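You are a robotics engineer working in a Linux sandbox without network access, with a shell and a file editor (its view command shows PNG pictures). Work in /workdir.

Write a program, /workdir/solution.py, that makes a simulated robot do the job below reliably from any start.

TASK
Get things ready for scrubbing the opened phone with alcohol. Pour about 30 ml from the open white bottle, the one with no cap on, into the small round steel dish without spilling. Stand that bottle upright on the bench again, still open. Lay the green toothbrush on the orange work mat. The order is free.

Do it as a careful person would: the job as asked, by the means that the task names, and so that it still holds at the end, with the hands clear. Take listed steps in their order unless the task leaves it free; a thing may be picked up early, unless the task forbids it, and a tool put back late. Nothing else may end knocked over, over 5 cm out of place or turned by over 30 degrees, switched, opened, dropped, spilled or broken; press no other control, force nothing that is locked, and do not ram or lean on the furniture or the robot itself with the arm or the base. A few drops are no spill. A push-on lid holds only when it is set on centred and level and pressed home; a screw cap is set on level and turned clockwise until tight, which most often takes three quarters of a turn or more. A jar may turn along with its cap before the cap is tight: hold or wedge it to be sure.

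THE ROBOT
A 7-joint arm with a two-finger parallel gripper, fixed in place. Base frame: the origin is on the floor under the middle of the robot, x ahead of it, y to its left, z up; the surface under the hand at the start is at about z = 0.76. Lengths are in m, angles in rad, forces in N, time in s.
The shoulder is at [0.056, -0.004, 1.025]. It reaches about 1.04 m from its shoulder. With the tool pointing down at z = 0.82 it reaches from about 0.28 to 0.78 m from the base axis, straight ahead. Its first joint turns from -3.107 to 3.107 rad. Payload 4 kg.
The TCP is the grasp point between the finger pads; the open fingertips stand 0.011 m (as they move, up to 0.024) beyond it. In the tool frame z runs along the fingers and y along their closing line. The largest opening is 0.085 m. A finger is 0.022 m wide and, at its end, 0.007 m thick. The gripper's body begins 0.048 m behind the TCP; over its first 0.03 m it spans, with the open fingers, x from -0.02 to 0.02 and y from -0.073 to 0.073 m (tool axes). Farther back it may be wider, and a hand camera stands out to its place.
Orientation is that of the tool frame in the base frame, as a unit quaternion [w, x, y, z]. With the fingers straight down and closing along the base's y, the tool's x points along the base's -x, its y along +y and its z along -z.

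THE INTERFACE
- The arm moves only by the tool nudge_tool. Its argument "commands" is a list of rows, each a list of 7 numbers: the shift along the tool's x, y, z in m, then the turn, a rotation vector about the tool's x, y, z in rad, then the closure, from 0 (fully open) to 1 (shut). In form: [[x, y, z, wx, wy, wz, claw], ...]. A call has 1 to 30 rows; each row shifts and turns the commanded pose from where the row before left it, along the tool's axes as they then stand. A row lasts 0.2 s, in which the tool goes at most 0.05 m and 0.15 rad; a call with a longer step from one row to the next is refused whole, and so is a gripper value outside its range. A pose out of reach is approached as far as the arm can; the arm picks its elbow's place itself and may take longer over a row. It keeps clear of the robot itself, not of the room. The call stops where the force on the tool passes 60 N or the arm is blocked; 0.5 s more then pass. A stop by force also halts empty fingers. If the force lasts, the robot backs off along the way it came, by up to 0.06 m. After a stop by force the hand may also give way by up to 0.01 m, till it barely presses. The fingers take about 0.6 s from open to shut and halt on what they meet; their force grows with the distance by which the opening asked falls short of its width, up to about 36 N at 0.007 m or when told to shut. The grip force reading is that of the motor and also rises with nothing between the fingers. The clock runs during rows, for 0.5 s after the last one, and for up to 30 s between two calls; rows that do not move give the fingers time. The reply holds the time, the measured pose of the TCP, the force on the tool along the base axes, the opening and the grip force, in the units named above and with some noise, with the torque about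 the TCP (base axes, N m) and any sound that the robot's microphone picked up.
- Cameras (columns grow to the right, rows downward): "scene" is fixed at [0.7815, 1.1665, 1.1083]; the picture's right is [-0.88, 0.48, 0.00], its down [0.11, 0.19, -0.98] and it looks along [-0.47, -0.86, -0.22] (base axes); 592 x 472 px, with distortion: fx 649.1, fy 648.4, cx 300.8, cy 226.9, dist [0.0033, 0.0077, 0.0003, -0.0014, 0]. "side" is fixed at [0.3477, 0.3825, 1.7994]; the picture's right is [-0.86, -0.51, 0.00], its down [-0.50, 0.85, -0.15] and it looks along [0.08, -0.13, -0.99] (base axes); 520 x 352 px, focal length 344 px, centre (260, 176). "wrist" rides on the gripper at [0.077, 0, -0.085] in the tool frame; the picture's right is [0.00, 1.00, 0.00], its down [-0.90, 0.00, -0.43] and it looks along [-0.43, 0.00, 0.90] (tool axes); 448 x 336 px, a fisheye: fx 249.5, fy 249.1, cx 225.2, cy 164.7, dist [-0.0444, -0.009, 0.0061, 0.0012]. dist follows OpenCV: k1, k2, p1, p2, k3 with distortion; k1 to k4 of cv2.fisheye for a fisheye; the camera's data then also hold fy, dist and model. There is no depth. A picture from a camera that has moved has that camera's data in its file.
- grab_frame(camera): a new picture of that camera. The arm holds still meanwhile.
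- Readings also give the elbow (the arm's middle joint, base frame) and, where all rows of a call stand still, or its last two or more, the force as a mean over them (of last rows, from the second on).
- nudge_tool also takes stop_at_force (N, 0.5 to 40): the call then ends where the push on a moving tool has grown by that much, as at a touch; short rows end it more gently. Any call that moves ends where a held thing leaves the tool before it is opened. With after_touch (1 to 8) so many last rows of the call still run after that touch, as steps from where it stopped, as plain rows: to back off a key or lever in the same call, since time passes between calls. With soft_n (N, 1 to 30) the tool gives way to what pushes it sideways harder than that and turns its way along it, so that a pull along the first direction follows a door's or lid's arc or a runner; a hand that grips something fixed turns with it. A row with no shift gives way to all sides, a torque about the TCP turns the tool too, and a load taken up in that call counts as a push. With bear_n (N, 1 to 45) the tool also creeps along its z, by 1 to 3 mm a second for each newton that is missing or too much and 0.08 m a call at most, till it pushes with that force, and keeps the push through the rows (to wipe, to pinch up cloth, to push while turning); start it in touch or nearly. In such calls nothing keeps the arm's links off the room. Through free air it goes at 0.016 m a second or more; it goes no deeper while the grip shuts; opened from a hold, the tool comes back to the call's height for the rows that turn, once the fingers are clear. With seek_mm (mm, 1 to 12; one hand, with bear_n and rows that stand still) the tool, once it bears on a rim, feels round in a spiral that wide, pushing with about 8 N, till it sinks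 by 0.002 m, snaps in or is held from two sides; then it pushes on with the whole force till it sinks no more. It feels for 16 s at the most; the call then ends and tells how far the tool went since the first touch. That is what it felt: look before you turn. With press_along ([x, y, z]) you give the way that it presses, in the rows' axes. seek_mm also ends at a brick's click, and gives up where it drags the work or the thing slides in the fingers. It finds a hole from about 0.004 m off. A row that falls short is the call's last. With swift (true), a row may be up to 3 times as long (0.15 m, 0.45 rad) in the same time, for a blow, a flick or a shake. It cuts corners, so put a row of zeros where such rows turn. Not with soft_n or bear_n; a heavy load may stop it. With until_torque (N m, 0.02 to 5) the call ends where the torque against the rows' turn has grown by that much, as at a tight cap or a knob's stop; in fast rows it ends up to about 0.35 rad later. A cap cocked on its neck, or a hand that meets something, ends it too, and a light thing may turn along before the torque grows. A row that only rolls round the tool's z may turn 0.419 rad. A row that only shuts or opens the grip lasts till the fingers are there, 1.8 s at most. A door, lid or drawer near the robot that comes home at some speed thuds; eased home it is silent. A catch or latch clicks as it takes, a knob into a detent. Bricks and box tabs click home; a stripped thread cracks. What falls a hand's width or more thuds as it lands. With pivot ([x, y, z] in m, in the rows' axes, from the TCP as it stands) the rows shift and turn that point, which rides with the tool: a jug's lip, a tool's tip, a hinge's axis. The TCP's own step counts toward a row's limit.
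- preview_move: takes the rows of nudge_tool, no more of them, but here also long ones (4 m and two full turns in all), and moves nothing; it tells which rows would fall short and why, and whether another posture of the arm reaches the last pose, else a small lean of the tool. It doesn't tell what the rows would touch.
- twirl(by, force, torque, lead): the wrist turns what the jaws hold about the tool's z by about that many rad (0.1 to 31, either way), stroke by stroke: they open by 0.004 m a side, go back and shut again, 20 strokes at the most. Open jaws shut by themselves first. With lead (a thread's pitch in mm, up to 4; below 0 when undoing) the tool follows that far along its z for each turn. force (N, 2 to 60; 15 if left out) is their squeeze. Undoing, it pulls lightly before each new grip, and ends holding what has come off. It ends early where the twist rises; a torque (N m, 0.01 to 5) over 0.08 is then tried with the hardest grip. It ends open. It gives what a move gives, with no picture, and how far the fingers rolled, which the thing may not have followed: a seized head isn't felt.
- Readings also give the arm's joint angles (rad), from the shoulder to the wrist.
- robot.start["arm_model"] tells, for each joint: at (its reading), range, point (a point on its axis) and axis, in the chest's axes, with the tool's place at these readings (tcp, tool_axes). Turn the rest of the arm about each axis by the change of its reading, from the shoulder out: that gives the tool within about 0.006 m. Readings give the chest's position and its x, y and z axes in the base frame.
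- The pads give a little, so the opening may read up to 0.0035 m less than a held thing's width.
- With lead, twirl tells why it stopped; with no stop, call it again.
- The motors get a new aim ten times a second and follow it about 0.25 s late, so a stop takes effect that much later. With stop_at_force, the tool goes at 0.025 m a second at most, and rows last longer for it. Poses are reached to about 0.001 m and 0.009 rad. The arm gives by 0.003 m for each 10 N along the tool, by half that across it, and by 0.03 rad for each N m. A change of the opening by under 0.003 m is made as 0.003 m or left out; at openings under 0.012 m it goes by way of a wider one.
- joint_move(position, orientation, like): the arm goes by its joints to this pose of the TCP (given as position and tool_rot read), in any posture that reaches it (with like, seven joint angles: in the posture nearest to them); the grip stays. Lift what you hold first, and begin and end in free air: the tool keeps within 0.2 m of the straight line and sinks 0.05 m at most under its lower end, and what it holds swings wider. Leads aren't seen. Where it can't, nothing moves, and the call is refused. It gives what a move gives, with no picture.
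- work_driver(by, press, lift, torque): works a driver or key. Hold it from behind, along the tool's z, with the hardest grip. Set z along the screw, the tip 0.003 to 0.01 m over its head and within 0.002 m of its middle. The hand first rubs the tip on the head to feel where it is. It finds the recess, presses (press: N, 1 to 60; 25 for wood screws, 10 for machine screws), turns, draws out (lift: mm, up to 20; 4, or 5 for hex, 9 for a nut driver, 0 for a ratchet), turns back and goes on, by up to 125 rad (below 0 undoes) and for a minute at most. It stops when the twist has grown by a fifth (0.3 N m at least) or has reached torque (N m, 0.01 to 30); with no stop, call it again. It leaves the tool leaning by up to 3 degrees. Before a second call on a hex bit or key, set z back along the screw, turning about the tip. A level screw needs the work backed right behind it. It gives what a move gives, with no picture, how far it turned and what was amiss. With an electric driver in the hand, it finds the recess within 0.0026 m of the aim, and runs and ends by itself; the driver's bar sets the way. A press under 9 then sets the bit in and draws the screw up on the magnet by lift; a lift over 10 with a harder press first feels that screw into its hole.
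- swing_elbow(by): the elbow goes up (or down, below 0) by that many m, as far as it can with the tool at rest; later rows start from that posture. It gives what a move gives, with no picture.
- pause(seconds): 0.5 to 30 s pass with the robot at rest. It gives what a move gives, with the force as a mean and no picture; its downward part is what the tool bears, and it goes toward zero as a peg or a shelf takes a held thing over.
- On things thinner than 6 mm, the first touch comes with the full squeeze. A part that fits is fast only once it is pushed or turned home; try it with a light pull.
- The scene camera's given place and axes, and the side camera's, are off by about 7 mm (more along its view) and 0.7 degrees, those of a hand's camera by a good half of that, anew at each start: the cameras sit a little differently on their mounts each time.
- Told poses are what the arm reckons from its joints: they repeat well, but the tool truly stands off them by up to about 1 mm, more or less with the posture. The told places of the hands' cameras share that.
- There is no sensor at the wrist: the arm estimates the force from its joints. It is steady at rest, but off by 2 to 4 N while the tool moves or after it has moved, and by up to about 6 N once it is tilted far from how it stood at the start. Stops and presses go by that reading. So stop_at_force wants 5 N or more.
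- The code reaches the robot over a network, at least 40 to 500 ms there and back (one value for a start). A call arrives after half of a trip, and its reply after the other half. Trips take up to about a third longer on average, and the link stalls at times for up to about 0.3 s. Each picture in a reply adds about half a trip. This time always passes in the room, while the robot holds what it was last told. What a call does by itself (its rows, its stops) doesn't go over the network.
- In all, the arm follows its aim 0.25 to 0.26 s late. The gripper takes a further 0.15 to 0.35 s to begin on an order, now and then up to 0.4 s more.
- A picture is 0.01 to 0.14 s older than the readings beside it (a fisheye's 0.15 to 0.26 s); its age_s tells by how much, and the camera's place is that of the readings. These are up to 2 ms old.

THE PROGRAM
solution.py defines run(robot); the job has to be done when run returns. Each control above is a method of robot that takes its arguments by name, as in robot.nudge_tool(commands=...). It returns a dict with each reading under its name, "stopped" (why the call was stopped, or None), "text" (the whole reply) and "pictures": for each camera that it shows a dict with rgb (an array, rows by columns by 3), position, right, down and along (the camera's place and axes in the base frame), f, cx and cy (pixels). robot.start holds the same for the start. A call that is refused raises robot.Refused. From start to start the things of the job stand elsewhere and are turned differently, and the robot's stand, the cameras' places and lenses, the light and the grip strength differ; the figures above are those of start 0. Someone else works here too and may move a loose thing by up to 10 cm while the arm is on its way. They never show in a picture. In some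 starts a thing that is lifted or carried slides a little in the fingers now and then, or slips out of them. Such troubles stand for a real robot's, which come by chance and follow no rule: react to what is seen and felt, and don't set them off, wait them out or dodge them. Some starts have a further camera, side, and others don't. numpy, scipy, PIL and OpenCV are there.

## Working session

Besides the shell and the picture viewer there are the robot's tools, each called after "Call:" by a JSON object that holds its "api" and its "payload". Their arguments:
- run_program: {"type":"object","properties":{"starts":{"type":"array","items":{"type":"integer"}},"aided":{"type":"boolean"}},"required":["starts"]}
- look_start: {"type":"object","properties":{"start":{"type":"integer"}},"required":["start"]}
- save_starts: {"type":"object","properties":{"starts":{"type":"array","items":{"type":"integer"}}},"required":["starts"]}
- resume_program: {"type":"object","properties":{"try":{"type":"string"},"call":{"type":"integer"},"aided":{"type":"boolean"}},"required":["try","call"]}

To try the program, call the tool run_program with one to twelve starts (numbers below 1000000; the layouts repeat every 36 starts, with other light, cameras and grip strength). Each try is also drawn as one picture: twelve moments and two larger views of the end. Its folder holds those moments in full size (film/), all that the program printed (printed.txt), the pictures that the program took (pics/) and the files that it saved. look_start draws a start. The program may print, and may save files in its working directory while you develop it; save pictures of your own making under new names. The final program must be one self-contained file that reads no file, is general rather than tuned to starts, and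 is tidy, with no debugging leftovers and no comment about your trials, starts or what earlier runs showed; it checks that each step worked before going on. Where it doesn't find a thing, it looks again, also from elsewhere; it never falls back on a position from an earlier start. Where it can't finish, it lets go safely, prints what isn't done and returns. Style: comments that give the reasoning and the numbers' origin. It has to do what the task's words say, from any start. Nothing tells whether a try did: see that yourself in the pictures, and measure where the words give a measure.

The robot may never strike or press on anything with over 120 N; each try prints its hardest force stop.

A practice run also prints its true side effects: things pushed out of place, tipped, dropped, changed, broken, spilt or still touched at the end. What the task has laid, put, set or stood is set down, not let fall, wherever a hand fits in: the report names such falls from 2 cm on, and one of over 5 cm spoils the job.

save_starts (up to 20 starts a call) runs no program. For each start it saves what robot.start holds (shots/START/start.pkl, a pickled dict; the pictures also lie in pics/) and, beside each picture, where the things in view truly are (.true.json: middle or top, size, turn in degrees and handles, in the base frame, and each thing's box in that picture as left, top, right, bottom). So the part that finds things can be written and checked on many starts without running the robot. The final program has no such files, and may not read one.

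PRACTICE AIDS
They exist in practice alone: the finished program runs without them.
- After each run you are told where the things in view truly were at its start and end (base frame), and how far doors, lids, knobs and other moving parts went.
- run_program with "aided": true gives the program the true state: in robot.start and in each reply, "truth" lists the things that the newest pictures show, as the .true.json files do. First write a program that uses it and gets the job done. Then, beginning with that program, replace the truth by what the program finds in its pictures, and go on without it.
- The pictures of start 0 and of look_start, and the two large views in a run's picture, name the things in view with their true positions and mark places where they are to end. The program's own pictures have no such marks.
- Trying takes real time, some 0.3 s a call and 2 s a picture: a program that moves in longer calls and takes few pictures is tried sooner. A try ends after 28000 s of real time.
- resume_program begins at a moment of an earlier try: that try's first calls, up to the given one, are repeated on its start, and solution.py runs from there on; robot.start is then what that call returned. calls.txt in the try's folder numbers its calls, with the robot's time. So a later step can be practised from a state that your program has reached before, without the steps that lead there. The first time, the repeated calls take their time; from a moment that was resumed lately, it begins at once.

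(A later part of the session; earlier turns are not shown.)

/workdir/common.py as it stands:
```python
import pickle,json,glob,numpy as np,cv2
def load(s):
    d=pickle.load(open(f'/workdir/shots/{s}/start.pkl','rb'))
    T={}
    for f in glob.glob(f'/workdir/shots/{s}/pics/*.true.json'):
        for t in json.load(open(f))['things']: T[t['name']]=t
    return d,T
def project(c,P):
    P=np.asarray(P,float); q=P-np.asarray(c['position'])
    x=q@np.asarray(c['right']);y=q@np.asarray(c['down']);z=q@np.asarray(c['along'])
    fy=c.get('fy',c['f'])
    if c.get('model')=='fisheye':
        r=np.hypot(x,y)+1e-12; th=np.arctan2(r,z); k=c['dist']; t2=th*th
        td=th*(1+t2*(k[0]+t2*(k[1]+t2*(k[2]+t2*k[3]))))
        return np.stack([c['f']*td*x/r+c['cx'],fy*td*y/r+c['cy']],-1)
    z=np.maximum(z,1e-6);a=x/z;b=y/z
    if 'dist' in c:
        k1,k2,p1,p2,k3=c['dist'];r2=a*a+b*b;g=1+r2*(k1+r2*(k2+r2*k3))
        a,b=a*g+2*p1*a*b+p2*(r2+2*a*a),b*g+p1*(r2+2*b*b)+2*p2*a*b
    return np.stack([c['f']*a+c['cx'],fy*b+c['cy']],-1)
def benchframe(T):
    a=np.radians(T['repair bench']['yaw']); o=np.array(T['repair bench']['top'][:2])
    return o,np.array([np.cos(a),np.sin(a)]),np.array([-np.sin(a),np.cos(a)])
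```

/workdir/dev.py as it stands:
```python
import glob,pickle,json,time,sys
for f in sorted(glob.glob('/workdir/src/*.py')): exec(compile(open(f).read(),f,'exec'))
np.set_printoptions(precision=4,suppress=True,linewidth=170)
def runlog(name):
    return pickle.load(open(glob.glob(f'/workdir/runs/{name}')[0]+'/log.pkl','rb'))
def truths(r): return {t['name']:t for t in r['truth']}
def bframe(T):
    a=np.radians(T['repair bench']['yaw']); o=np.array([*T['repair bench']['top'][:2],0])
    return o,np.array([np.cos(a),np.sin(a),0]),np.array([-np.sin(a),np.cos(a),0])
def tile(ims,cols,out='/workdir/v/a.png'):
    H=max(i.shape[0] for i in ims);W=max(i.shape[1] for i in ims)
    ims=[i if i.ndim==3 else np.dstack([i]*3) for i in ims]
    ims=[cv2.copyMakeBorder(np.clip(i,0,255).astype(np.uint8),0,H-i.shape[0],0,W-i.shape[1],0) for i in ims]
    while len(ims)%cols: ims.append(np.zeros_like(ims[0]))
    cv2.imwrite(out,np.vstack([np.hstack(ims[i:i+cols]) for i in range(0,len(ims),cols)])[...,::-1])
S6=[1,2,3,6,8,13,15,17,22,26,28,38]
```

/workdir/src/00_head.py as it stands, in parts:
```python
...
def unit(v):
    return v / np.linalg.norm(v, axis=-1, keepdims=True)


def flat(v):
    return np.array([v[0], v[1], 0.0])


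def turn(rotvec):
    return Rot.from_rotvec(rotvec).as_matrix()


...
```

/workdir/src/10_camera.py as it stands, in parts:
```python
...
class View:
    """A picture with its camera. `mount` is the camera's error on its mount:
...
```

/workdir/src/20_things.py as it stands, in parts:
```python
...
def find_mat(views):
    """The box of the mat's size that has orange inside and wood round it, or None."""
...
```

```bash
cd /workdir && cat > src/30_arm.py <<'E'
# ---------------------------------------------------------------- the arm

def hand_axes(heading, pitch):
    """Tool axes with the fingers pointing `pitch` below level toward `heading`, closing sideways,
    the camera on top. Takes arrays too."""
    heading, pitch = np.broadcast_arrays(heading, pitch)
    level = np.stack([np.cos(heading), np.sin(heading), 0 * heading], -1)
    c, s = np.cos(pitch)[..., None], np.sin(pitch)[..., None]
    x, z = s * level + c * UP, c * level - s * UP
    return np.stack([x, np.cross(z, x), z], -1)


def between(start, end, count):
    """`count` poses (place, axes) on the straight way from one pose to another, the last one included."""
    spin = Rot.from_matrix(end[1] @ np.swapaxes(start[1], -1, -2)).as_rotvec()
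    return [(start[0] + (end[0] - start[0]) * k, turn(spin * k) @ start[1]) for k in np.arange(1, count + 1) / count]


class Chain:
    """The arm's kinematics from its told model, for many postures (n by 7) at once."""

    def __init__(self, start):
        model = start["arm_model"]
        chest, origin = np.array(start["chest axes"]).T, np.array(start["chest position"])
        self.told = np.array(model["at"])
        self.low, self.high = np.array(model["range"]).T
        self.points = np.array(model["point"]) @ chest.T + origin
        self.axes = unit(np.array(model["axis"]) @ chest.T)
        self.tcp = chest @ model["tcp"] + origin
        self.tool = Rot.from_matrix(chest @ np.array(model["tool_axes"]).T).as_matrix()

    def forward(self, q):
        """The TCP, the tool's axes, and each joint's point and axis."""
        rot, shift = np.tile(np.eye(3), (len(q), 1, 1)), np.zeros((len(q), 3))
        points, axes = [], []
        for point, axis, angle in zip(self.points, self.axes, (q - self.told).T):
            points.append(rot @ point + shift)
            axes.append(rot @ axis)
            rot = rot @ turn(np.outer(angle, axis))
            shift = points[-1] - rot @ point
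        return rot @ self.tcp + shift, rot @ self.tool, np.stack(points, 1), np.stack(axes, 1)

    def follow(self, q, place, axes, rounds, swivel=None):
        """Postures that reach the poses with the least joint motion, as nudge_tool's do, and what they
        miss by (m; a radian counts as the 0.3 m from wrist to TCP). `swivel` pins the third joint."""
        for _ in range(rounds + 1):
            tcp, tool, points, spins = self.forward(q)
            miss = np.c_[place - tcp, 0.3 * Rot.from_matrix(axes @ tool.transpose(0, 2, 1)).as_rotvec()]
            jacobian = np.concatenate([np.cross(spins, tcp[:, None] - points), 0.3 * spins], 2)
            if swivel is not None:
                jacobian[:, 2] = 0
            gram = jacobian.transpose(0, 2, 1) @ jacobian + 1e-4 * np.eye(6)
            step = (jacobian @ np.linalg.solve(gram, miss[..., None]))[..., 0]
            step /= np.maximum(1, np.abs(step).max(1, keepdims=True) / 0.4)
            q = np.clip(q + step, self.low, self.high)
        return q, np.linalg.norm(miss, axis=1)

    def posture(self, place, axes, swivel):
        """Elbow-up postures for the poses with the third joint at `swivel` and the wrist not turned over."""
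        tcp, tool, points, _ = self.forward(self.told[None])
        shoulder, elbow, wrist = points[0, 1::2]
        upper, fore = np.linalg.norm(elbow - shoulder), np.linalg.norm(wrist - elbow)
        to_wrist = place - np.linalg.norm(tcp - wrist) * axes[:, :, 2] - shoulder
        span = np.linalg.norm(to_wrist, axis=1)
        bend = np.arccos(np.clip((span ** 2 - upper ** 2 - fore ** 2) / (2 * upper * fore), -1, 1))
        lean = np.arccos(to_wrist[:, 2] / span) - np.arctan2(fore * np.sin(bend), upper + fore * np.cos(bend))
        # The first guess is the arm in the upright plane through its wrist; it is then swivelled in steps.
        q = np.zeros((len(place), 7))
        q[:, 0], q[:, 1], q[:, 3] = np.arctan2(to_wrist[:, 1], to_wrist[:, 0]), lean, bend
        q[:, 5] = np.arccos(axes[:, 2, 2]) - lean - bend
        for part in (0, 0.25, 0.5, 0.75, 1):
            q[:, 2] = part * np.asarray(swivel)
            q, miss = self.follow(q, place, axes, 8, swivel)
        over = np.abs(q[:, 4]) > np.pi / 2 + 0.3
        q[over, 4:] = (q[over, 4:] * [1, -1, 1] + [2 * np.pi, np.pi, 2 * np.pi]) % (2 * np.pi) - np.pi
        return q, miss


class Trouble(Exception):
    """A step that can't be done or didn't work."""


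class Arm:
    """The robot's controls in terms of poses (place, axes) in the base frame."""

    def __init__(self, robot):
        self.robot = robot
        self.chain = Chain(robot.start)
        self.reading = robot.start
        self.claw = 0.0
        self.mount = np.zeros(6)

    @property
    def pose(self):
        w, x, y, z = self.reading["tool_rot"]
        return np.array(self.reading["position"]), Rot.from_quat([x, y, z, w]).as_matrix()

    @property
    def joints(self):
        return np.array(self.reading["joint angles"])

    @property
    def gap(self):
        return self.reading["finger_gap"]

    def run_rows(self, poses, **options):
        """One row for each pose. Returns why the arm stopped early, or None."""
        place, axes = self.pose
        rows = []
        for to_place, to_axes in poses:
            rows.append([*(axes.T @ (to_place - place)).tolist(),
                         *Rot.from_matrix(axes.T @ to_axes).as_rotvec().tolist(), float(self.claw)])
            place, axes = to_place, to_axes
        for first in range(0, len(rows), 30):
            self.reading = self.robot.nudge_tool(commands=rows[first:first + 30], **options)
            if self.reading["stopped"]:
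                return self.reading["stopped"]
        return None

    def way(self, poses, step):
        """Poses from the present one through the given ones, `step` m and 4 * `step` rad apart at most."""
        rows, start = [], self.pose
        for end in poses:
            angle = Rot.from_matrix(start[1].T @ end[1]).magnitude()
            rows += between(start, end, int(max(np.linalg.norm(end[0] - start[0]), angle / 4) / step) + 1)
            start = end
        return rows

    def move(self, *poses, step=0.03):
        """Through the poses on straight lines, and check that the last one was reached."""
        self.check_arrival(poses[-1], self.run_rows(self.way(poses, step)))

    def check_arrival(self, pose, stopped):
        place, axes = self.pose
        # nudge_tool doesn't report a joint's limit; it just falls short.
        if stopped or np.linalg.norm(place - pose[0]) > 0.008 or Rot.from_matrix(axes.T @ pose[1]).magnitude() > 0.05:
            raise Trouble(f"the hand didn't get to {pose[0].round(3)} ({stopped or 'it fell short'})")

    def swing(self, pose, posture):
        """By the joints to a pose, in that posture."""
        x, y, z, w = Rot.from_matrix(pose[1]).as_quat().tolist()
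        self.reading = self.robot.joint_move(position=pose[0].tolist(), orientation=[w, x, y, z], like=posture.tolist())
        self.check_arrival(pose, self.reading["stopped"])

    def grip(self, claw):
        self.claw = claw
        self.reading = self.robot.nudge_tool(commands=[[0, 0, 0, 0, 0, 0, float(claw)]])

    def wait(self, seconds):
        self.reading = self.robot.pause(seconds=seconds)

    def look(self):
        """The hand camera's view. Its pictures are up to 0.26 s old, so the arm first comes to rest."""
        self.wait(0.5)
        return View(self.robot.grab_frame(camera="wrist")["pictures"]["wrist"], self.mount)
E
cat > rec.py <<'E'

import pickle as _pk, time as _tm
class _Rec:
    def __init__(s,r): s._r=r; s.start=r.start; s.Refused=r.Refused; s.log=[('start',{},r.start)]
    def __getattr__(s,n):
        def call(**k):
            try: r=getattr(s._r,n)(**k)
            except s._r.Refused as e:
                s.log.append((n,k,str(e))); raise
            s.log.append((n,k,r)); return r
        return call
_run=run
def run(robot):
    r=_Rec(robot)
    try: _run(r)
    finally: _pk.dump(r.log,open('log.pkl','wb'))
E
cat > x3.py <<'E'
def run(robot):
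    arm=Arm(robot); pics=robot.start['pictures']
    mat=find_mat([View(pics['scene']),View(pics['wrist'])])
    def go(pose):
        q,miss=arm.chain.posture(pose[0][None],pose[1][None],0.0)
        arm.swing(pose,q[0])
    def station(r,a,z,h,p): return mat.place(r,a,z),hand_axes(mat.heading+np.radians(h),np.radians(p))
    place,axes=arm.pose
    right=(place-mat.centre)@mat.right
    if right<0.15:
        p1=place+(max(0.05,right)-right)*mat.right-0.02*mat.ahead
        arm.move((p1,axes),(mat.place(0.17,-0.1,max(place[2],1.06)),axes))
    go(station(.17,-.08,1.05,0,65)); arm.look()
    for st in [(.32,.02,1.0,-15,55),(.22,.12,1.0,55,50),(.11,.02,1.0,15,60)]:
        pose=station(*st); go(pose); arm.look()
        for d in ([0,.035,0],[0.035,0,0]):
            arm.move((pose[0]+pose[1]@d,pose[1])); arm.look()
    T={}
    for n,k,r in robot.log:
        T.update({t['name']:t for t in r.get('truth',[])})
    B=np.array(T['alcohol refill bottle']['centre']); head=np.arctan2(B[1],B[0]-.06)+.1
    if (B-mat.centre)@mat.right<0.05: head=mat.heading+0.8
    R=hand_axes(head,np.radians(35)); G=flat(B)+UP*(.76+.07)
    go((G-.04*R[:,2]+.12*UP,R)); arm.look()
    arm.move((G-.04*R[:,2]+.02*UP,R)); arm.look()
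    arm.move((G,R),step=.015); arm.look()
    arm.move((G-.01*UP,R),step=.015); arm.look()
    arm.move((G+.015*UP-.005*flat(R[:,2]),R),step=.015); arm.look()
E
cat > t_ik.py <<'E'
from dev import *
from common import load
for s in [0,2,7,8,13,14,25,38]:
    d,T=load(s); m=T['silicone work mat']; a=np.radians(m['yaw']); mat=Mat(np.array(m['centre']),np.array([np.cos(a),np.sin(a),0]))
    c=Chain(d)
    S=np.array([(.17,-.08,1.05,0,65),(.32,.02,1.0,-15,55),(.22,.12,1.0,55,50),(.11,.02,1.0,15,60)])
    q,miss=c.posture(mat.place(*S.T[:3]),hand_axes(mat.heading+np.radians(S[:,3]),np.radians(S[:,4])),0.)
    print(s,np.round(d['joint angles'],1),miss.max().round(4)); print(q.round(1).tolist())
E
python t_ik.py; cat src/*.py x3.py rec.py > solution.py
```

```text
0 [-0.8  0.7 -1.6  1.5  0.7  1.7  2.4] 0.0
[[0.9, 0.0, 0.0, 1.9, 0.1, 0.8, -0.2], [0.6, 0.3, 0.0, 1.9, 0.2, 0.4, -0.3], [0.5, 0.7, 0.0, 1.3, -0.8, 1.1, 1.6], [0.9, 0.3, 0.0, 1.8, -0.1, 0.5, 0.1]]
2 [-0.7  0.7 -1.6  1.5  0.7  1.7  2.3] 0.0
[[0.4, -0.3, 0.0, 2.2, -0.2, 0.9, 0.4], [0.1, 0.0, 0.0, 2.2, -0.5, 0.4, 0.8], [0.1, 0.5, 0.0, 1.6, -0.8, 1.2, 1.9], [0.6, -0.0, 0.0, 2.2, -0.4, 0.5, 0.7]]
7 [-2.3 -0.3 -1.4  1.6 -0.3  1.6 -2.3] 0.0
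[[-1.1, -0.0, 0.0, 2.0, -0.2, 0.8, 0.4], [-1.3, 0.3, 0.0, 1.9, -0.4, 0.4, 0.6], [-1.4, 0.7, 0.0, 1.2, -0.7, 1.3, 1.8], [-1.0, 0.2, 0.0, 1.9, -0.4, 0.6, 0.7]]
8 [ 1.5  0.3 -0.   1.4  0.   1.4  1.7] 0.0
[[0.8, 0.2, 0.0, 1.8, 0.0, 0.8, -0.0], [0.5, 0.4, 0.0, 1.7, 0.0, 0.4, -0.1], [0.4, 0.8, 0.0, 1.0, -0.7, 1.2, 1.5], [0.8, 0.4, 0.0, 1.6, -0.2, 0.6, 0.3]]
13 [ 1.2  0.3 -0.   1.4  0.   1.4  1.9] 0.0
[[1.0, -0.2, 0.0, 2.1, 0.1, 0.8, -0.3], [0.6, 0.1, 0.0, 2.2, 0.1, 0.3, -0.2], [0.4, 0.5, 0.0, 1.7, -0.8, 1.0, 1.8], [1.0, 0.1, 0.0, 2.1, -0.0, 0.5, 0.0]]
14 [ 0.9  0.3  0.   1.4 -0.   1.4  2.3] 0.0
[[-0.1, 0.1, 0.0, 1.8, -0.1, 0.8, 0.1], [-0.4, 0.4, 0.0, 1.7, -0.1, 0.4, 0.2], [-0.5, 0.8, 0.0, 1.0, -0.7, 1.3, 1.6], [-0.1, 0.4, 0.0, 1.7, -0.3, 0.6, 0.5]]
25 [ 1.5  0.4 -0.   1.5  0.   1.3  1.6] 0.0
[[0.8, 0.2, 0.0, 1.8, 0.0, 0.8, -0.0], [0.5, 0.4, 0.0, 1.7, 0.0, 0.4, -0.1], [0.4, 0.8, 0.0, 1.0, -0.7, 1.2, 1.5], [0.8, 0.4, 0.0, 1.7, -0.2, 0.6, 0.3]]
38 [ 2.1 -0.8  1.4  1.5  0.8  1.7  2.5] 0.0
[[0.5, -0.3, 0.0, 2.2, -0.2, 0.9, 0.4], [0.1, 0.0, 0.0, 2.2, -0.5, 0.4, 0.8], [0.1, 0.5, 0.0, 1.6, -0.8, 1.2, 1.9], [0.6, -0.0, 0.0, 2.2, -0.4, 0.5, 0.7]]
```

Call:
{"api": "run_program", "payload": {"starts": [0,4,6,7,9,14,16,21,25,38], "aided": true}}

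```text
start 0: the program ran to its end; ended at 64 s after 45 calls; force stops 0; side effects: none; picture: runs/009_start0/film.png
truly, at the start (base frame, m): alcohol refill bottle middle [0.597, 0.478, 0.817], turned 101.0 degrees; steel dish middle [0.516, 0.574, 0.771], turned 35.0 degrees; repair bench top [0.63, 0.572, 0.76], turned -45.0 degrees; cleaning toothbrush middle [0.409, 0.407, 0.766], turned -109.0 degrees; silicone work mat middle [0.285, 0.52, 0.761], turned -47.0 degrees; bath start button middle [0.614, -0.034, 0.81], slid to -0.0 (shut 0.0, open 0.002); small display middle [0.526, 0.112, 0.761], turned -44.0 degrees; bath lid middle [0.694, -0.064, 0.848], turned to -0.0 degrees (shut 0.0, open 100.0); large data plug middle [0.447, -0.1, 0.763], turned -45.0 degrees; booster button middle [0.479, -0.192, 0.784], slid to -0.0 (shut 0.0, open 0.002); small data plug middle [0.386, -0.161, 0.763], turned -45.0 degrees; ultrasonic bath middle [0.68, -0.051, 0.802], turned -135.0 degrees; heating plate dial middle [0.735, 0.107, 0.821], turned to 0.0 degrees (shut 0.0, open 180.0); battery booster middle [0.534, -0.201, 0.774], turned -135.0 degrees; black data lead middle [0.318, -0.031, 0.715]; button phone board middle [0.495, 0.273, 0.768], turned -51.0 degrees
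truly, at the end (base frame, m): alcohol refill bottle middle [0.597, 0.478, 0.817], turned 101.0 degrees; steel dish middle [0.516, 0.574, 0.771], turned 35.0 degrees; repair bench top [0.63, 0.572, 0.76], turned -45.0 degrees; cleaning toothbrush middle [0.409, 0.407, 0.766], turned -109.0 degrees; silicone work mat middle [0.285, 0.52, 0.761], turned -47.0 degrees; plastic opening wedge middle [0.531, 0.399, 0.762], turned -57.0 degrees; parts tray middle [0.682, 0.534, 0.767], turned -45.0 degrees; opening pick middle [0.599, 0.581, 0.761], turned 65.0 degrees; opening pick middle [0.571, 0.602, 0.761], turned -5.0 degrees; flux syringe middle [0.54, 0.367, 0.77], turned 27.0 degrees; star screwdriver middle [0.726, 0.622, 0.822], turned -45.0 degrees; flat screwdriver middle [0.743, 0.605, 0.822], turned -45.0 degrees; syringe plunger middle [0.473, 0.334, 0.771], slid to 0.0 (shut 0.0, open 0.019); three-wing screwdriver middle [0.76, 0.588, 0.822], turned -45.0 degrees; bottle cap middle [0.785, 0.474, 0.766], turned -45.0 degrees; screwdriver rack middle [0.735, 0.615, 0.794], turned -45.0 degrees
truly, parts that move: bath start button slides from 0 (shut) to 2 (open) mm: -0 at the start, -0 to -0 on the way, -0 at the end; bath lid turns from 0 (shut) to 100 (open) degrees: -0 at the start, -0 to -0 on the way, -0 at the end; booster button slides from 0 (shut) to 2 (open) mm: -0 at the start, -0 to -0 on the way, -0 at the end; heating plate dial turns from 0 (shut) to 180 (open) degrees: 0 at the start, 0 to 0 on the way, 0 at the end; zoom knob turns from 0 (shut) to 270 (open) degrees: 0 at the start, 0 to 0 on the way, 0 at the end; syringe plunger slides from 0 (shut) to 19 (open) mm: 0 at the start, 0 to 0 on the way, 0 at the end; microscope head slides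 from -20 (shut) to 20 (open) mm: -0.3 at the start, -0.3 to -0.3 on the way, -0.3 at the end; focus knob turns from -180 (shut) to 180 (open) degrees: -2.5 at the start, -2.5 to -2.5 on the way, -2.5 at the end

start 4: the program ran to its end; ended at 56 s after 45 calls; force stops 0; side effects: none; picture: runs/009_start4/film.png
truly, at the start (base frame, m): alcohol refill bottle middle [0.549, 0.393, 0.817], turned -104.0 degrees; steel dish middle [0.47, 0.48, 0.771], turned 38.0 degrees; repair bench top [0.594, 0.466, 0.76], turned -45.0 degrees; cleaning toothbrush middle [0.374, 0.301, 0.766], turned -109.0 degrees; silicone work mat middle [0.25, 0.414, 0.761], turned -47.0 degrees; focus knob middle [0.264, 0.573, 0.995], turned to -2.5 degrees (shut -180.0, open 180.0); zoom knob middle [0.142, 0.419, 1.045], turned to 0.0 degrees (shut 0.0, open 270.0); flux syringe middle [0.504, 0.261, 0.77], turned 27.0 degrees; syringe plunger middle [0.438, 0.228, 0.771], slid to 0.0 (shut 0.0, open 0.019); plastic opening wedge middle [0.496, 0.293, 0.762], turned -57.0 degrees; tin lid middle [0.379, 0.461, 0.77], turned -45.0 degrees; foam gasket middle [0.426, 0.213, 0.76], turned -64.0 degrees; charging board middle [0.303, 0.306, 0.763], turned -117.0 degrees; solder paste tin middle [0.379, 0.461, 0.766], turned -45.0 degrees; spout cap middle [0.399, 0.584, 0.867], turned -45.0 degrees; button phone board middle [0.46, 0.167, 0.768], turned -51.0 degrees
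truly, at the end (base frame, m): alcohol refill bottle middle [0.549, 0.393, 0.817], turned -104.0 degrees; steel dish middle [0.47, 0.48, 0.771], turned 38.0 degrees; repair bench top [0.594, 0.466, 0.76], turned -45.0 degrees; cleaning toothbrush middle [0.374, 0.301, 0.766], turned -109.0 degrees; silicone work mat middle [0.25, 0.414, 0.761], turned -47.0 degrees; opening pick middle [0.564, 0.475, 0.761], turned 65.0 degrees; plastic opening wedge middle [0.496, 0.293, 0.762], turned -57.0 degrees; opening pick middle [0.536, 0.496, 0.761], turned -5.0 degrees; parts tray middle [0.647, 0.428, 0.767], turned -45.0 degrees; flux syringe middle [0.504, 0.261, 0.77], turned 27.0 degrees; star screwdriver middle [0.69, 0.516, 0.822], turned -45.0 degrees; replacement battery middle [0.597, 0.555, 0.762], turned -42.0 degrees; flat screwdriver middle [0.707, 0.499, 0.822], turned -45.0 degrees; tin lid middle [0.379, 0.461, 0.77], turned -45.0 degrees; solder paste tin middle [0.379, 0.461, 0.766], turned -45.0 degrees; three-wing screwdriver middle [0.724, 0.482, 0.822], turned -45.0 degrees
truly, parts that move: focus knob turns from -180 (shut) to 180 (open) degrees: -2.5 at the start, -2.5 to -2.5 on the way, -2.5 at the end; zoom knob turns from 0 (shut) to 270 (open) degrees: 0 at the start, 0 to 0 on the way, 0 at the end; syringe plunger slides from 0 (shut) to 19 (open) mm: 0 at the start, 0 to 0 on the way, 0 at the end; microscope head slides from -20 (shut) to 20 (open) mm: -0.3 at the start, -0.3 to -0.3 on the way, -0.3 at the end; heating plate dial turns from 0 (shut) to 180 (open) degrees: 0 at the start, 0 to 0 on the way, 0 at the end; heating plate button slides from 0 (shut) to 2 (open) mm: -0 at the start, -0 to -0 on the way, -0 at the end

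start 6: the program ran to its end; ended at 54 s after 45 calls; force stops 0; side effects: none; picture: runs/009_start6/film.png
truly, at the start (base frame, m): alcohol refill bottle middle [0.69, 0.331, 0.817], turned 94.0 degrees; steel dish middle [0.544, 0.474, 0.771], turned -45.0 degrees; repair bench top [0.701, 0.431, 0.76], turned -45.0 degrees; cleaning toothbrush middle [0.48, 0.266, 0.766], turned -109.0 degrees; silicone work mat middle [0.356, 0.378, 0.761], turned -47.0 degrees; small display middle [0.596, -0.03, 0.761], turned -44.0 degrees; button phone board middle [0.566, 0.132, 0.768], turned -51.0 degrees; button phone housing middle [0.547, 0.141, 0.763], turned -62.0 degrees; bath lid middle [0.765, -0.206, 0.848], turned to -0.0 degrees (shut 0.0, open 100.0); heating plate dial middle [0.806, -0.035, 0.821], turned to 0.0 degrees (shut 0.0, open 180.0); large data plug middle [0.518, -0.242, 0.763], turned -45.0 degrees; cotton scrap middle [0.429, 0.146, 0.761]; foam gasket middle [0.532, 0.178, 0.76], turned -64.0 degrees; syringe plunger middle [0.544, 0.192, 0.771], slid to 0.0 (shut 0.0, open 0.019); ultrasonic bath middle [0.751, -0.192, 0.802], turned -135.0 degrees; flux syringe middle [0.61, 0.226, 0.77], turned 27.0 degrees
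truly, at the end (base frame, m): alcohol refill bottle middle [0.69, 0.331, 0.817], turned 94.0 degrees; steel dish middle [0.544, 0.474, 0.771], turned -45.0 degrees; repair bench top [0.701, 0.431, 0.76], turned -45.0 degrees; cleaning toothbrush middle [0.48, 0.266, 0.766], turned -109.0 degrees; silicone work mat middle [0.356, 0.378, 0.761], turned -47.0 degrees; parts tray middle [0.753, 0.393, 0.767], turned -45.0 degrees; plastic opening wedge middle [0.602, 0.258, 0.762], turned -57.0 degrees; opening pick middle [0.67, 0.439, 0.761], turned 65.0 degrees; flux syringe middle [0.61, 0.226, 0.77], turned 27.0 degrees; opening pick middle [0.642, 0.46, 0.761], turned -5.0 degrees; bottle cap middle [0.855, 0.333, 0.766], turned -45.0 degrees; flat screwdriver middle [0.813, 0.464, 0.822], turned -45.0 degrees; three-wing screwdriver middle [0.83, 0.446, 0.822], turned -45.0 degrees; star screwdriver middle [0.796, 0.48, 0.822], turned -45.0 degrees; screwdriver rack middle [0.806, 0.474, 0.794], turned -45.0 degrees; syringe plunger middle [0.544, 0.192, 0.771], slid to 0.0 (shut 0.0, open 0.019)
truly, parts that move: bath lid turns from 0 (shut) to 100 (open) degrees: -0 at the start, -0 to -0 on the way, -0 at the end; heating plate dial turns from 0 (shut) to 180 (open) degrees: 0 at the start, 0 to 0 on the way, 0 at the end; syringe plunger slides from 0 (shut) to 19 (open) mm: 0 at the start, 0 to 0 on the way, 0 at the end; zoom knob turns from 0 (shut) to 270 (open) degrees: 0 at the start, 0 to 0 on the way, 0 at the end; microscope head slides from -20 (shut) to 20 (open) mm: -0.3 at the start, -0.3 to -0.3 on the way, -0.3 at the end; heating plate button slides from 0 (shut) to 2 (open) mm: -0 at the start, -0 to -0 on the way, -0 at the end; focus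 knob turns from -180 (shut) to 180 (open) degrees: -2.5 at the start, -2.5 to -2.5 on the way, -2.5 at the end

start 7: the program crashed; ended at 65 s after 35 calls; force stops 0; side effects: microscope was pushed out of place; scope arm is still touched; picture: runs/009_start7/film.png
truly, at the start (base frame, m): alcohol refill bottle middle [0.584, -0.359, 0.817], turned 49.0 degrees; steel dish middle [0.545, -0.474, 0.771], turned -135.0 degrees; repair bench top [0.501, -0.63, 0.76], turned -135.0 degrees; cleaning toothbrush middle [0.336, -0.409, 0.766], turned 161.0 degrees; silicone work mat middle [0.449, -0.285, 0.761], turned -137.0 degrees; zoom knob middle [0.455, -0.177, 1.045], turned to 0.0 degrees (shut 0.0, open 270.0); microscope head middle [0.525, -0.168, 1.034], slid to -0.0003 (shut -0.02, open 0.02); white usb plug middle [0.542, -0.015, 1.176], turned -135.0 degrees; cream usb plug middle [0.561, -0.049, 1.176], turned -135.0 degrees; red usb plug middle [0.594, -0.082, 1.176], turned -135.0 degrees; white usb plug middle [0.61, -0.097, 1.176], turned -135.0 degrees; short white charging lead middle [0.535, -0.007, 0.88]; ring light lead middle [0.611, -0.103, 0.916]; focus knob middle [0.608, -0.299, 0.995], turned to -2.5 degrees (shut -180.0, open 180.0); red charging lead middle [0.544, -0.058, 0.838]; long white charging lead middle [0.548, -0.065, 0.832]
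truly, at the end (base frame, m): alcohol refill bottle middle [0.584, -0.359, 0.817], turned 49.0 degrees; steel dish middle [0.545, -0.474, 0.771], turned -135.0 degrees; repair bench top [0.501, -0.63, 0.76], turned -135.0 degrees; cleaning toothbrush middle [0.336, -0.409, 0.766], turned 161.0 degrees; silicone work mat middle [0.449, -0.285, 0.761], turned -137.0 degrees; focus knob middle [0.581, -0.348, 0.952], turned to -2.5 degrees (shut -180.0, open 180.0); spout cap middle [0.619, -0.435, 0.867], turned -135.0 degrees; bottle side middle [0.609, -0.445, 0.797], slid to -0.0 (shut 0.0, open 0.005); tin lid middle [0.496, -0.414, 0.77], turned -135.0 degrees; alcohol squeeze bottle middle [0.619, -0.435, 0.802], turned -135.0 degrees; solder paste tin middle [0.496, -0.414, 0.766], turned -135.0 degrees; microscope boom middle [0.634, -0.256, 0.974], turned to 3.4 degrees (shut 0.0, open 40.0); jar lid middle [0.718, -0.378, 0.832], turned -125.0 degrees; phone battery middle [0.513, -0.239, 0.766], turned -141.0 degrees; phone main board middle [0.435, -0.289, 0.763], turned -118.0 degrees; microscope head middle [0.482, -0.23, 0.997], slid to -0.0003 (shut -0.02, open 0.02)
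truly, parts that move: zoom knob turns from 0 (shut) to 270 (open) degrees: 0 at the start, 0 to 0 on the way, 0 at the end; microscope head slides from -20 (shut) to 20 (open) mm: -0.3 at the start, -0.3 to -0.3 on the way, -0.3 at the end; focus knob turns from -180 (shut) to 180 (open) degrees: -2.5 at the start, -2.5 to -2.5 on the way, -2.5 at the end; syringe plunger slides from 0 (shut) to 19 (open) mm: 0 at the start, 0 to 0 on the way, 0 at the end; heating plate dial turns from 0 (shut) to 180 (open) degrees: 0 at the start, 0 to 0 on the way, 0 at the end; heating plate button slides from 0 (shut) to 2 (open) mm: -0 at the start, -0 to -0 on the way, -0 at the end; microscope boom turns from 0 (shut) to 40 (open) degrees: -0 at the start, -0 to 3.4 on the way, 3.4 at the end; bottle side slides from 0 (shut) to 5 (open) mm: -0 at the start, -0 to -0 on the way, -0 at the end
Traceback (most recent call last):
  File "solution.py", line 444, in run
    try: _run(r)
         ~~~~^^^
  File "solution.py", line 426, in run
    arm.move((G-.04*R[:,2]+.02*UP,R)); arm.look()
    ~~~~~~~~^^^^^^^^^^^^^^^^^^^^^^^^^
  File "solution.py", line 377, in move
    self.check_arrival(poses[-1], self.run_rows(self.way(poses, step)))
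    ~~~~~~~~~~~~~~~~~~^^^^^^^^^^^^^^^^^^^^^^^^^^^^^^^^^^^^^^^^^^^^^^^^^
  File "solution.py", line 383, in check_arrival
    raise Trouble(f"the hand didn't get to {pose[0].round(3)} ({stopped or 'it fell short'})")
<run_path>.Trouble: the hand didn't get to [ 0.551 -0.358  0.873] (it fell short)

start 9: the program ran to its end; ended at 64 s after 45 calls; force stops 0; side effects: none; picture: runs/009_start9/film.png
truly, at the start (base frame, m): alcohol refill bottle middle [0.518, 0.415, 0.817], turned -141.0 degrees; steel dish middle [0.403, 0.545, 0.771], turned -45.0 degrees; repair bench top [0.559, 0.502, 0.76], turned -45.0 degrees; cleaning toothbrush middle [0.338, 0.336, 0.766], turned -109.0 degrees; silicone work mat middle [0.215, 0.449, 0.761], turned -47.0 degrees; button phone board middle [0.425, 0.203, 0.768], turned -51.0 degrees; heating plate dial middle [0.664, 0.036, 0.821], turned to 0.0 degrees (shut 0.0, open 180.0); small display middle [0.455, 0.041, 0.761], turned -44.0 degrees; button phone housing middle [0.405, 0.211, 0.763], turned -62.0 degrees; heating plate button middle [0.703, 0.071, 0.812], slid to -0.0 (shut 0.0, open 0.002); syringe plunger middle [0.403, 0.263, 0.771], slid to 0.0 (shut 0.0, open 0.019); flux syringe middle [0.469, 0.296, 0.77], turned 27.0 degrees; foam gasket middle [0.39, 0.249, 0.76], turned -64.0 degrees; screen cloth middle [0.662, 0.227, 0.761], its own corners [[0.554, 0.224, 0.761], [0.663, 0.124, 0.761], [0.765, 0.23, 0.761], [0.656, 0.329, 0.761]], 100% lying open; bath start button middle [0.544, -0.105, 0.81], slid to -0.0 (shut 0.0, open 0.002); plastic opening wedge middle [0.46, 0.328, 0.762], turned -57.0 degrees
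truly, at the end (base frame, m): alcohol refill bottle middle [0.518, 0.415, 0.817], turned -141.0 degrees; steel dish middle [0.403, 0.545, 0.771], turned -45.0 degrees; repair bench top [0.559, 0.502, 0.76], turned -45.0 degrees; cleaning toothbrush middle [0.338, 0.336, 0.766], turned -109.0 degrees; silicone work mat middle [0.215, 0.449, 0.761], turned -47.0 degrees; plastic opening wedge middle [0.46, 0.328, 0.762], turned -57.0 degrees; opening pick middle [0.528, 0.51, 0.761], turned 65.0 degrees; parts tray middle [0.611, 0.463, 0.767], turned -45.0 degrees; opening pick middle [0.501, 0.531, 0.761], turned -5.0 degrees; flux syringe middle [0.469, 0.296, 0.77], turned 27.0 degrees; star screwdriver middle [0.655, 0.551, 0.822], turned -45.0 degrees; flat screwdriver middle [0.672, 0.534, 0.822], turned -45.0 degrees; syringe plunger middle [0.403, 0.263, 0.771], slid to 0.0 (shut 0.0, open 0.019); replacement battery middle [0.562, 0.591, 0.762], turned -42.0 degrees; three-wing screwdriver middle [0.689, 0.517, 0.822], turned -45.0 degrees; tin lid middle [0.343, 0.496, 0.77], turned -45.0 degrees
truly, parts that move: heating plate dial turns from 0 (shut) to 180 (open) degrees: 0 at the start, 0 to 0 on the way, 0 at the end; heating plate button slides from 0 (shut) to 2 (open) mm: -0 at the start, -0 to -0 on the way, -0 at the end; syringe plunger slides from 0 (shut) to 19 (open) mm: 0 at the start, 0 to 0 on the way, 0 at the end; bath start button slides from 0 (shut) to 2 (open) mm: -0 at the start, -0 to -0 on the way, -0 at the end; zoom knob turns from 0 (shut) to 270 (open) degrees: 0 at the start, 0 to 0 on the way, 0 at the end; microscope head slides from -20 (shut) to 20 (open) mm: -0.3 at the start, -0.3 to -0.3 on the way, -0.3 at the end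; focus knob turns from -180 (shut) to 180 (open) degrees: -2.5 at the start, -2.5 to -2.5 on the way, -2.5 at the end; bottle side slides from 0 (shut) to 5 (open) mm: -0 at the start, -0 to -0 on the way, -0 at the end

start 14: the program ran to its end; ended at 59 s after 46 calls; force stops 0; side effects: none; picture: runs/009_start14/film.png
truly, at the start (base frame, m): alcohol refill bottle middle [0.823, -0.099, 0.817], turned 172.0 degrees; steel dish middle [0.82, 0.05, 0.771], turned -90.0 degrees; repair bench top [0.9, -0.091, 0.76], turned -90.0 degrees; cleaning toothbrush middle [0.627, -0.052, 0.766], turned -154.0 degrees; silicone work mat middle [0.619, 0.115, 0.761], turned -92.0 degrees; white usb plug middle [0.494, 0.372, 1.176], turned -90.0 degrees; cream usb plug middle [0.531, 0.362, 1.176], turned -90.0 degrees; short white charging lead middle [0.483, 0.373, 0.88]; zoom knob middle [0.547, 0.196, 1.045], turned to 0.0 degrees (shut 0.0, open 270.0); red usb plug middle [0.578, 0.362, 1.176], turned -90.0 degrees; microscope head middle [0.59, 0.252, 1.034], slid to -0.0003 (shut -0.02, open 0.02); white usb plug middle [0.6, 0.362, 1.176], turned -90.0 degrees; red charging lead middle [0.526, 0.344, 0.838]; ring light lead middle [0.605, 0.359, 0.916]; long white charging lead middle [0.534, 0.341, 0.832]; cream charging lead middle [0.509, 0.351, 0.806]
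truly, at the end (base frame, m): alcohol refill bottle middle [0.823, -0.099, 0.817], turned 172.0 degrees; steel dish middle [0.82, 0.05, 0.771], turned -90.0 degrees; repair bench top [0.9, -0.091, 0.76], turned -90.0 degrees; cleaning toothbrush middle [0.627, -0.052, 0.766], turned -154.0 degrees; silicone work mat middle [0.619, 0.115, 0.761], turned -92.0 degrees; opening pick middle [0.884, -0.063, 0.761], turned 20.0 degrees; opening pick middle [0.879, -0.029, 0.761], turned -50.0 degrees; parts tray middle [0.91, -0.155, 0.767], turned -90.0 degrees; plastic opening wedge middle [0.708, -0.144, 0.762], turned -102.0 degrees; flux syringe middle [0.691, -0.172, 0.77], turned -18.0 degrees; replacement battery middle [0.965, -0.03, 0.762], turned -87.0 degrees; star screwdriver middle [1.003, -0.124, 0.822], turned -90.0 degrees; flat screwdriver middle [1.003, -0.148, 0.822], turned -90.0 degrees; tin lid middle [0.743, 0.058, 0.77], turned -90.0 degrees; solder paste tin middle [0.743, 0.058, 0.766], turned -90.0 degrees; three-wing screwdriver middle [1.003, -0.172, 0.822], turned -90.0 degrees
truly, parts that move: zoom knob turns from 0 (shut) to 270 (open) degrees: 0 at the start, 0 to 0 on the way, 0 at the end; microscope head slides from -20 (shut) to 20 (open) mm: -0.3 at the start, -0.3 to -0.3 on the way, -0.3 at the end; syringe plunger slides from 0 (shut) to 19 (open) mm: 0 at the start, 0 to 0 on the way, 0 at the end; focus knob turns from -180 (shut) to 180 (open) degrees: -2.5 at the start, -2.5 to -2.5 on the way, -2.5 at the end; heating plate dial turns from 0 (shut) to 180 (open) degrees: 0 at the start, 0 to 0 on the way, 0 at the end; heating plate button slides from 0 (shut) to 2 (open) mm: -0 at the start, -0 to -0 on the way, -0 at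 the end; bottle side slides from 0 (shut) to 5 (open) mm: -0 at the start, -0 to -0 on the way, -0 at the end

start 16: the program ran to its end; ended at 58 s after 46 calls; force stops 0; side effects: none; picture: runs/009_start16/film.png
truly, at the start (base frame, m): alcohol refill bottle middle [0.682, 0.42, 0.817], turned -54.0 degrees; steel dish middle [0.58, 0.509, 0.771], turned -45.0 degrees; repair bench top [0.736, 0.466, 0.76], turned -45.0 degrees; cleaning toothbrush middle [0.515, 0.301, 0.766], turned -109.0 degrees; silicone work mat middle [0.391, 0.414, 0.761], turned -47.0 degrees; cream usb plug middle [0.155, 0.525, 1.176], turned -45.0 degrees; zoom knob middle [0.283, 0.419, 1.045], turned to 0.0 degrees (shut 0.0, open 270.0); red usb plug middle [0.188, 0.559, 1.176], turned -45.0 degrees; short white charging lead middle [0.113, 0.5, 0.88]; microscope head middle [0.274, 0.49, 1.034], slid to -0.0003 (shut -0.02, open 0.02); white usb plug middle [0.203, 0.574, 1.176], turned -45.0 degrees; red charging lead middle [0.164, 0.509, 0.838]; ring light lead middle [0.209, 0.576, 0.916]; long white charging lead middle [0.171, 0.513, 0.832]; cream charging lead middle [0.147, 0.502, 0.806]; microscope boom middle [0.315, 0.633, 0.987], turned to -0.0 degrees (shut 0.0, open 40.0)
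truly, at the end (base frame, m): alcohol refill bottle middle [0.682, 0.42, 0.817], turned -54.0 degrees; steel dish middle [0.58, 0.509, 0.771], turned -45.0 degrees; repair bench top [0.736, 0.466, 0.76], turned -45.0 degrees; cleaning toothbrush middle [0.515, 0.301, 0.766], turned -109.0 degrees; silicone work mat middle [0.391, 0.414, 0.761], turned -47.0 degrees; opening pick middle [0.705, 0.475, 0.761], turned 65.0 degrees; opening pick middle [0.677, 0.496, 0.761], turned -5.0 degrees; parts tray middle [0.788, 0.428, 0.767], turned -45.0 degrees; plastic opening wedge middle [0.637, 0.293, 0.762], turned -57.0 degrees; replacement battery middle [0.739, 0.555, 0.762], turned -42.0 degrees; tin lid middle [0.52, 0.461, 0.77], turned -45.0 degrees; star screwdriver middle [0.832, 0.516, 0.822], turned -45.0 degrees; solder paste tin middle [0.52, 0.461, 0.766], turned -45.0 degrees; flux syringe middle [0.646, 0.261, 0.77], turned 27.0 degrees; flat screwdriver middle [0.849, 0.499, 0.822], turned -45.0 degrees; screwdriver rack middle [0.841, 0.509, 0.794], turned -45.0 degrees
truly, parts that move: zoom knob turns from 0 (shut) to 270 (open) degrees: 0 at the start, 0 to 0 on the way, 0 at the end; microscope head slides from -20 (shut) to 20 (open) mm: -0.3 at the start, -0.3 to -0.3 on the way, -0.3 at the end; microscope boom turns from 0 (shut) to 40 (open) degrees: -0 at the start, -0 to -0 on the way, -0 at the end; syringe plunger slides from 0 (shut) to 19 (open) mm: 0 at the start, 0 to 0 on the way, 0 at the end; focus knob turns from -180 (shut) to 180 (open) degrees: -2.5 at the start, -2.5 to -2.5 on the way, -2.5 at the end; heating plate dial turns from 0 (shut) to 180 (open) degrees: 0 at the start, 0 to 0 on the way, 0 at the end; heating plate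 button slides from 0 (shut) to 2 (open) mm: -0 at the start, -0 to -0 on the way, -0 at the end; bottle side slides from 0 (shut) to 5 (open) mm: -0 at the start, -0 to -0 on the way, -0 at the end

start 21: the program ran to its end; ended at 51 s after 45 calls; force stops 0; side effects: none; picture: runs/009_start21/film.png
truly, at the start (base frame, m): alcohol refill bottle middle [0.563, 0.432, 0.817], turned -126.0 degrees; steel dish middle [0.383, 0.564, 0.771], turned -134.0 degrees; repair bench top [0.63, 0.502, 0.76], turned -45.0 degrees; cleaning toothbrush middle [0.409, 0.336, 0.766], turned -109.0 degrees; silicone work mat middle [0.285, 0.449, 0.761], turned -47.0 degrees; syringe plunger middle [0.473, 0.263, 0.771], slid to 0.0 (shut 0.0, open 0.019); zoom knob middle [0.177, 0.455, 1.045], turned to 0.0 degrees (shut 0.0, open 270.0); flux syringe middle [0.54, 0.296, 0.77], turned 27.0 degrees; foam gasket middle [0.461, 0.249, 0.76], turned -64.0 degrees; plastic opening wedge middle [0.531, 0.328, 0.762], turned -57.0 degrees; charging board middle [0.338, 0.341, 0.763], turned -117.0 degrees; button phone board middle [0.495, 0.203, 0.768], turned -51.0 degrees; button phone housing middle [0.476, 0.211, 0.763], turned -62.0 degrees; focus knob middle [0.299, 0.608, 0.995], turned to -2.5 degrees (shut -180.0, open 180.0); tin lid middle [0.414, 0.496, 0.77], turned -45.0 degrees; solder paste tin middle [0.414, 0.496, 0.766], turned -45.0 degrees
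truly, at the end (base frame, m): alcohol refill bottle middle [0.563, 0.432, 0.817], turned -126.0 degrees; steel dish middle [0.383, 0.564, 0.771], turned -134.0 degrees; repair bench top [0.63, 0.502, 0.76], turned -45.0 degrees; cleaning toothbrush middle [0.409, 0.336, 0.766], turned -109.0 degrees; silicone work mat middle [0.285, 0.449, 0.761], turned -47.0 degrees; opening pick middle [0.599, 0.51, 0.761], turned 65.0 degrees; plastic opening wedge middle [0.531, 0.328, 0.762], turned -57.0 degrees; opening pick middle [0.571, 0.531, 0.761], turned -5.0 degrees; parts tray middle [0.682, 0.463, 0.767], turned -45.0 degrees; flux syringe middle [0.54, 0.296, 0.77], turned 27.0 degrees; tin lid middle [0.414, 0.496, 0.77], turned -45.0 degrees; solder paste tin middle [0.414, 0.496, 0.766], turned -45.0 degrees; replacement battery middle [0.633, 0.591, 0.762], turned -42.0 degrees; syringe plunger middle [0.473, 0.263, 0.771], slid to 0.0 (shut 0.0, open 0.019); star screwdriver middle [0.726, 0.551, 0.822], turned -45.0 degrees; flat screwdriver middle [0.743, 0.534, 0.822], turned -45.0 degrees
truly, parts that move: syringe plunger slides from 0 (shut) to 19 (open) mm: 0 at the start, 0 to 0 on the way, 0 at the end; zoom knob turns from 0 (shut) to 270 (open) degrees: 0 at the start, 0 to 0 on the way, 0 at the end; focus knob turns from -180 (shut) to 180 (open) degrees: -2.5 at the start, -2.5 to -2.5 on the way, -2.5 at the end; microscope head slides from -20 (shut) to 20 (open) mm: -0.3 at the start, -0.3 to -0.3 on the way, -0.3 at the end; heating plate dial turns from 0 (shut) to 180 (open) degrees: 0 at the start, 0 to 0 on the way, 0 at the end; heating plate button slides from 0 (shut) to 2 (open) mm: -0 at the start, -0 to -0 on the way, -0 at the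 end; bottle side slides from 0 (shut) to 5 (open) mm: -0 at the start, -0 to -0 on the way, -0 at the end

start 25: the program ran to its end; ended at 54 s after 46 calls; force stops 0; side effects: none; picture: runs/009_start25/film.png
truly, at the start (base frame, m): alcohol refill bottle middle [0.577, 0.488, 0.817], turned -45.0 degrees; steel dish middle [0.544, 0.615, 0.771], turned -45.0 degrees; repair bench top [0.701, 0.572, 0.76], turned -45.0 degrees; cleaning toothbrush middle [0.48, 0.407, 0.766], turned -109.0 degrees; silicone work mat middle [0.356, 0.52, 0.761], turned -47.0 degrees; zoom knob middle [0.248, 0.525, 1.045], turned to 0.0 degrees (shut 0.0, open 270.0); short white charging lead middle [0.078, 0.606, 0.88]; microscope head middle [0.239, 0.596, 1.034], slid to -0.0003 (shut -0.02, open 0.02); white usb plug middle [0.086, 0.612, 1.176], turned -45.0 degrees; cream usb plug middle [0.119, 0.631, 1.176], turned -45.0 degrees; red charging lead middle [0.128, 0.615, 0.838]; long white charging lead middle [0.136, 0.619, 0.832]; cream charging lead middle [0.111, 0.608, 0.806]; red usb plug middle [0.152, 0.665, 1.176], turned -45.0 degrees; ring light lead middle [0.174, 0.682, 0.916]; white usb plug middle [0.168, 0.68, 1.176], turned -45.0 degrees
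truly, at the end (base frame, m): alcohol refill bottle middle [0.577, 0.488, 0.817], turned -45.0 degrees; steel dish middle [0.544, 0.615, 0.771], turned -45.0 degrees; repair bench top [0.701, 0.572, 0.76], turned -45.0 degrees; cleaning toothbrush middle [0.48, 0.407, 0.766], turned -109.0 degrees; silicone work mat middle [0.356, 0.52, 0.761], turned -47.0 degrees; plastic opening wedge middle [0.602, 0.399, 0.762], turned -57.0 degrees; tin lid middle [0.485, 0.567, 0.77], turned -45.0 degrees; solder paste tin middle [0.485, 0.567, 0.766], turned -45.0 degrees; flux syringe middle [0.61, 0.367, 0.77], turned 27.0 degrees; opening pick middle [0.642, 0.602, 0.761], turned -5.0 degrees; opening pick middle [0.67, 0.581, 0.761], turned 65.0 degrees; syringe plunger middle [0.544, 0.334, 0.771], slid to 0.0 (shut 0.0, open 0.019); foam gasket middle [0.532, 0.319, 0.76], turned -64.0 degrees; charging board middle [0.409, 0.412, 0.763], turned -117.0 degrees; parts tray middle [0.753, 0.534, 0.767], turned -45.0 degrees; bottle side middle [0.515, 0.68, 0.797], slid to -0.0 (shut 0.0, open 0.005)
truly, parts that move: zoom knob turns from 0 (shut) to 270 (open) degrees: 0 at the start, 0 to 0 on the way, 0 at the end; microscope head slides from -20 (shut) to 20 (open) mm: -0.3 at the start, -0.3 to -0.3 on the way, -0.3 at the end; syringe plunger slides from 0 (shut) to 19 (open) mm: 0 at the start, 0 to 0 on the way, 0 at the end; heating plate dial turns from 0 (shut) to 180 (open) degrees: 0 at the start, 0 to 0 on the way, 0 at the end; heating plate button slides from 0 (shut) to 2 (open) mm: -0 at the start, -0 to -0 on the way, -0 at the end; focus knob turns from -180 (shut) to 180 (open) degrees: -2.5 at the start, -2.5 to -2.5 on the way, -2.5 at the end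; bottle side slides from 0 (shut) to 5 (open) mm: -0 at the start, -0 to -0 on the way, -0 at the end

start 38: the program ran to its end; ended at 53 s after 45 calls; force stops 0; side effects: none; picture: runs/009_start38/film.png
truly, at the start (base frame, m): alcohol refill bottle middle [0.568, 0.301, 0.817], turned 33.0 degrees; steel dish middle [0.438, 0.439, 0.771], turned -45.0 degrees; repair bench top [0.595, 0.396, 0.76], turned -45.0 degrees; cleaning toothbrush middle [0.374, 0.23, 0.766], turned -109.0 degrees; silicone work mat middle [0.25, 0.343, 0.761], turned -47.0 degrees; small display middle [0.49, -0.065, 0.761], turned -44.0 degrees; bath start button middle [0.579, -0.211, 0.81], slid to -0.0 (shut 0.0, open 0.002); button phone board middle [0.46, 0.096, 0.768], turned -51.0 degrees; heating plate dial middle [0.7, -0.07, 0.821], turned to 0.0 degrees (shut 0.0, open 180.0); bath lid middle [0.659, -0.241, 0.848], turned to -0.0 degrees (shut 0.0, open 100.0); button phone housing middle [0.441, 0.105, 0.763], turned -62.0 degrees; syringe plunger middle [0.438, 0.157, 0.771], slid to 0.0 (shut 0.0, open 0.019); foam gasket middle [0.426, 0.143, 0.76], turned -64.0 degrees; cotton scrap middle [0.323, 0.11, 0.761]; ultrasonic bath middle [0.645, -0.227, 0.802], turned -135.0 degrees; large data plug middle [0.412, -0.277, 0.763], turned -45.0 degrees
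truly, at the end (base frame, m): alcohol refill bottle middle [0.568, 0.301, 0.817], turned 33.0 degrees; steel dish middle [0.438, 0.439, 0.771], turned -45.0 degrees; repair bench top [0.595, 0.396, 0.76], turned -45.0 degrees; cleaning toothbrush middle [0.374, 0.23, 0.766], turned -109.0 degrees; silicone work mat middle [0.25, 0.343, 0.761], turned -47.0 degrees; plastic opening wedge middle [0.496, 0.222, 0.762], turned -57.0 degrees; parts tray middle [0.647, 0.357, 0.767], turned -45.0 degrees; opening pick middle [0.564, 0.404, 0.761], turned 65.0 degrees; opening pick middle [0.536, 0.425, 0.761], turned -5.0 degrees; flux syringe middle [0.504, 0.19, 0.77], turned 27.0 degrees; flat screwdriver middle [0.707, 0.428, 0.822], turned -45.0 degrees; star screwdriver middle [0.69, 0.445, 0.822], turned -45.0 degrees; three-wing screwdriver middle [0.724, 0.411, 0.822], turned -45.0 degrees; bottle cap middle [0.749, 0.297, 0.766], turned -45.0 degrees; screwdriver rack middle [0.7, 0.439, 0.794], turned -45.0 degrees; syringe plunger middle [0.438, 0.157, 0.771], slid to 0.0 (shut 0.0, open 0.019)
truly, parts that move: bath start button slides from 0 (shut) to 2 (open) mm: -0 at the start, -0 to -0 on the way, -0 at the end; heating plate dial turns from 0 (shut) to 180 (open) degrees: 0 at the start, 0 to 0 on the way, 0 at the end; bath lid turns from 0 (shut) to 100 (open) degrees: -0 at the start, -0 to -0 on the way, -0 at the end; syringe plunger slides from 0 (shut) to 19 (open) mm: 0 at the start, 0 to 0 on the way, 0 at the end; zoom knob turns from 0 (shut) to 270 (open) degrees: 0 at the start, 0 to 0 on the way, 0 at the end; microscope head slides from -20 (shut) to 20 (open) mm: -0.3 at the start, -0.3 to -0.3 on the way, -0.3 at the end; heating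 plate button slides from 0 (shut) to 2 (open) mm: -0 at the start, -0 to -0 on the way, -0 at the end; focus knob turns from -180 (shut) to 180 (open) degrees: -2.5 at the start, -2.5 to -2.5 on the way, -2.5 at the end
```

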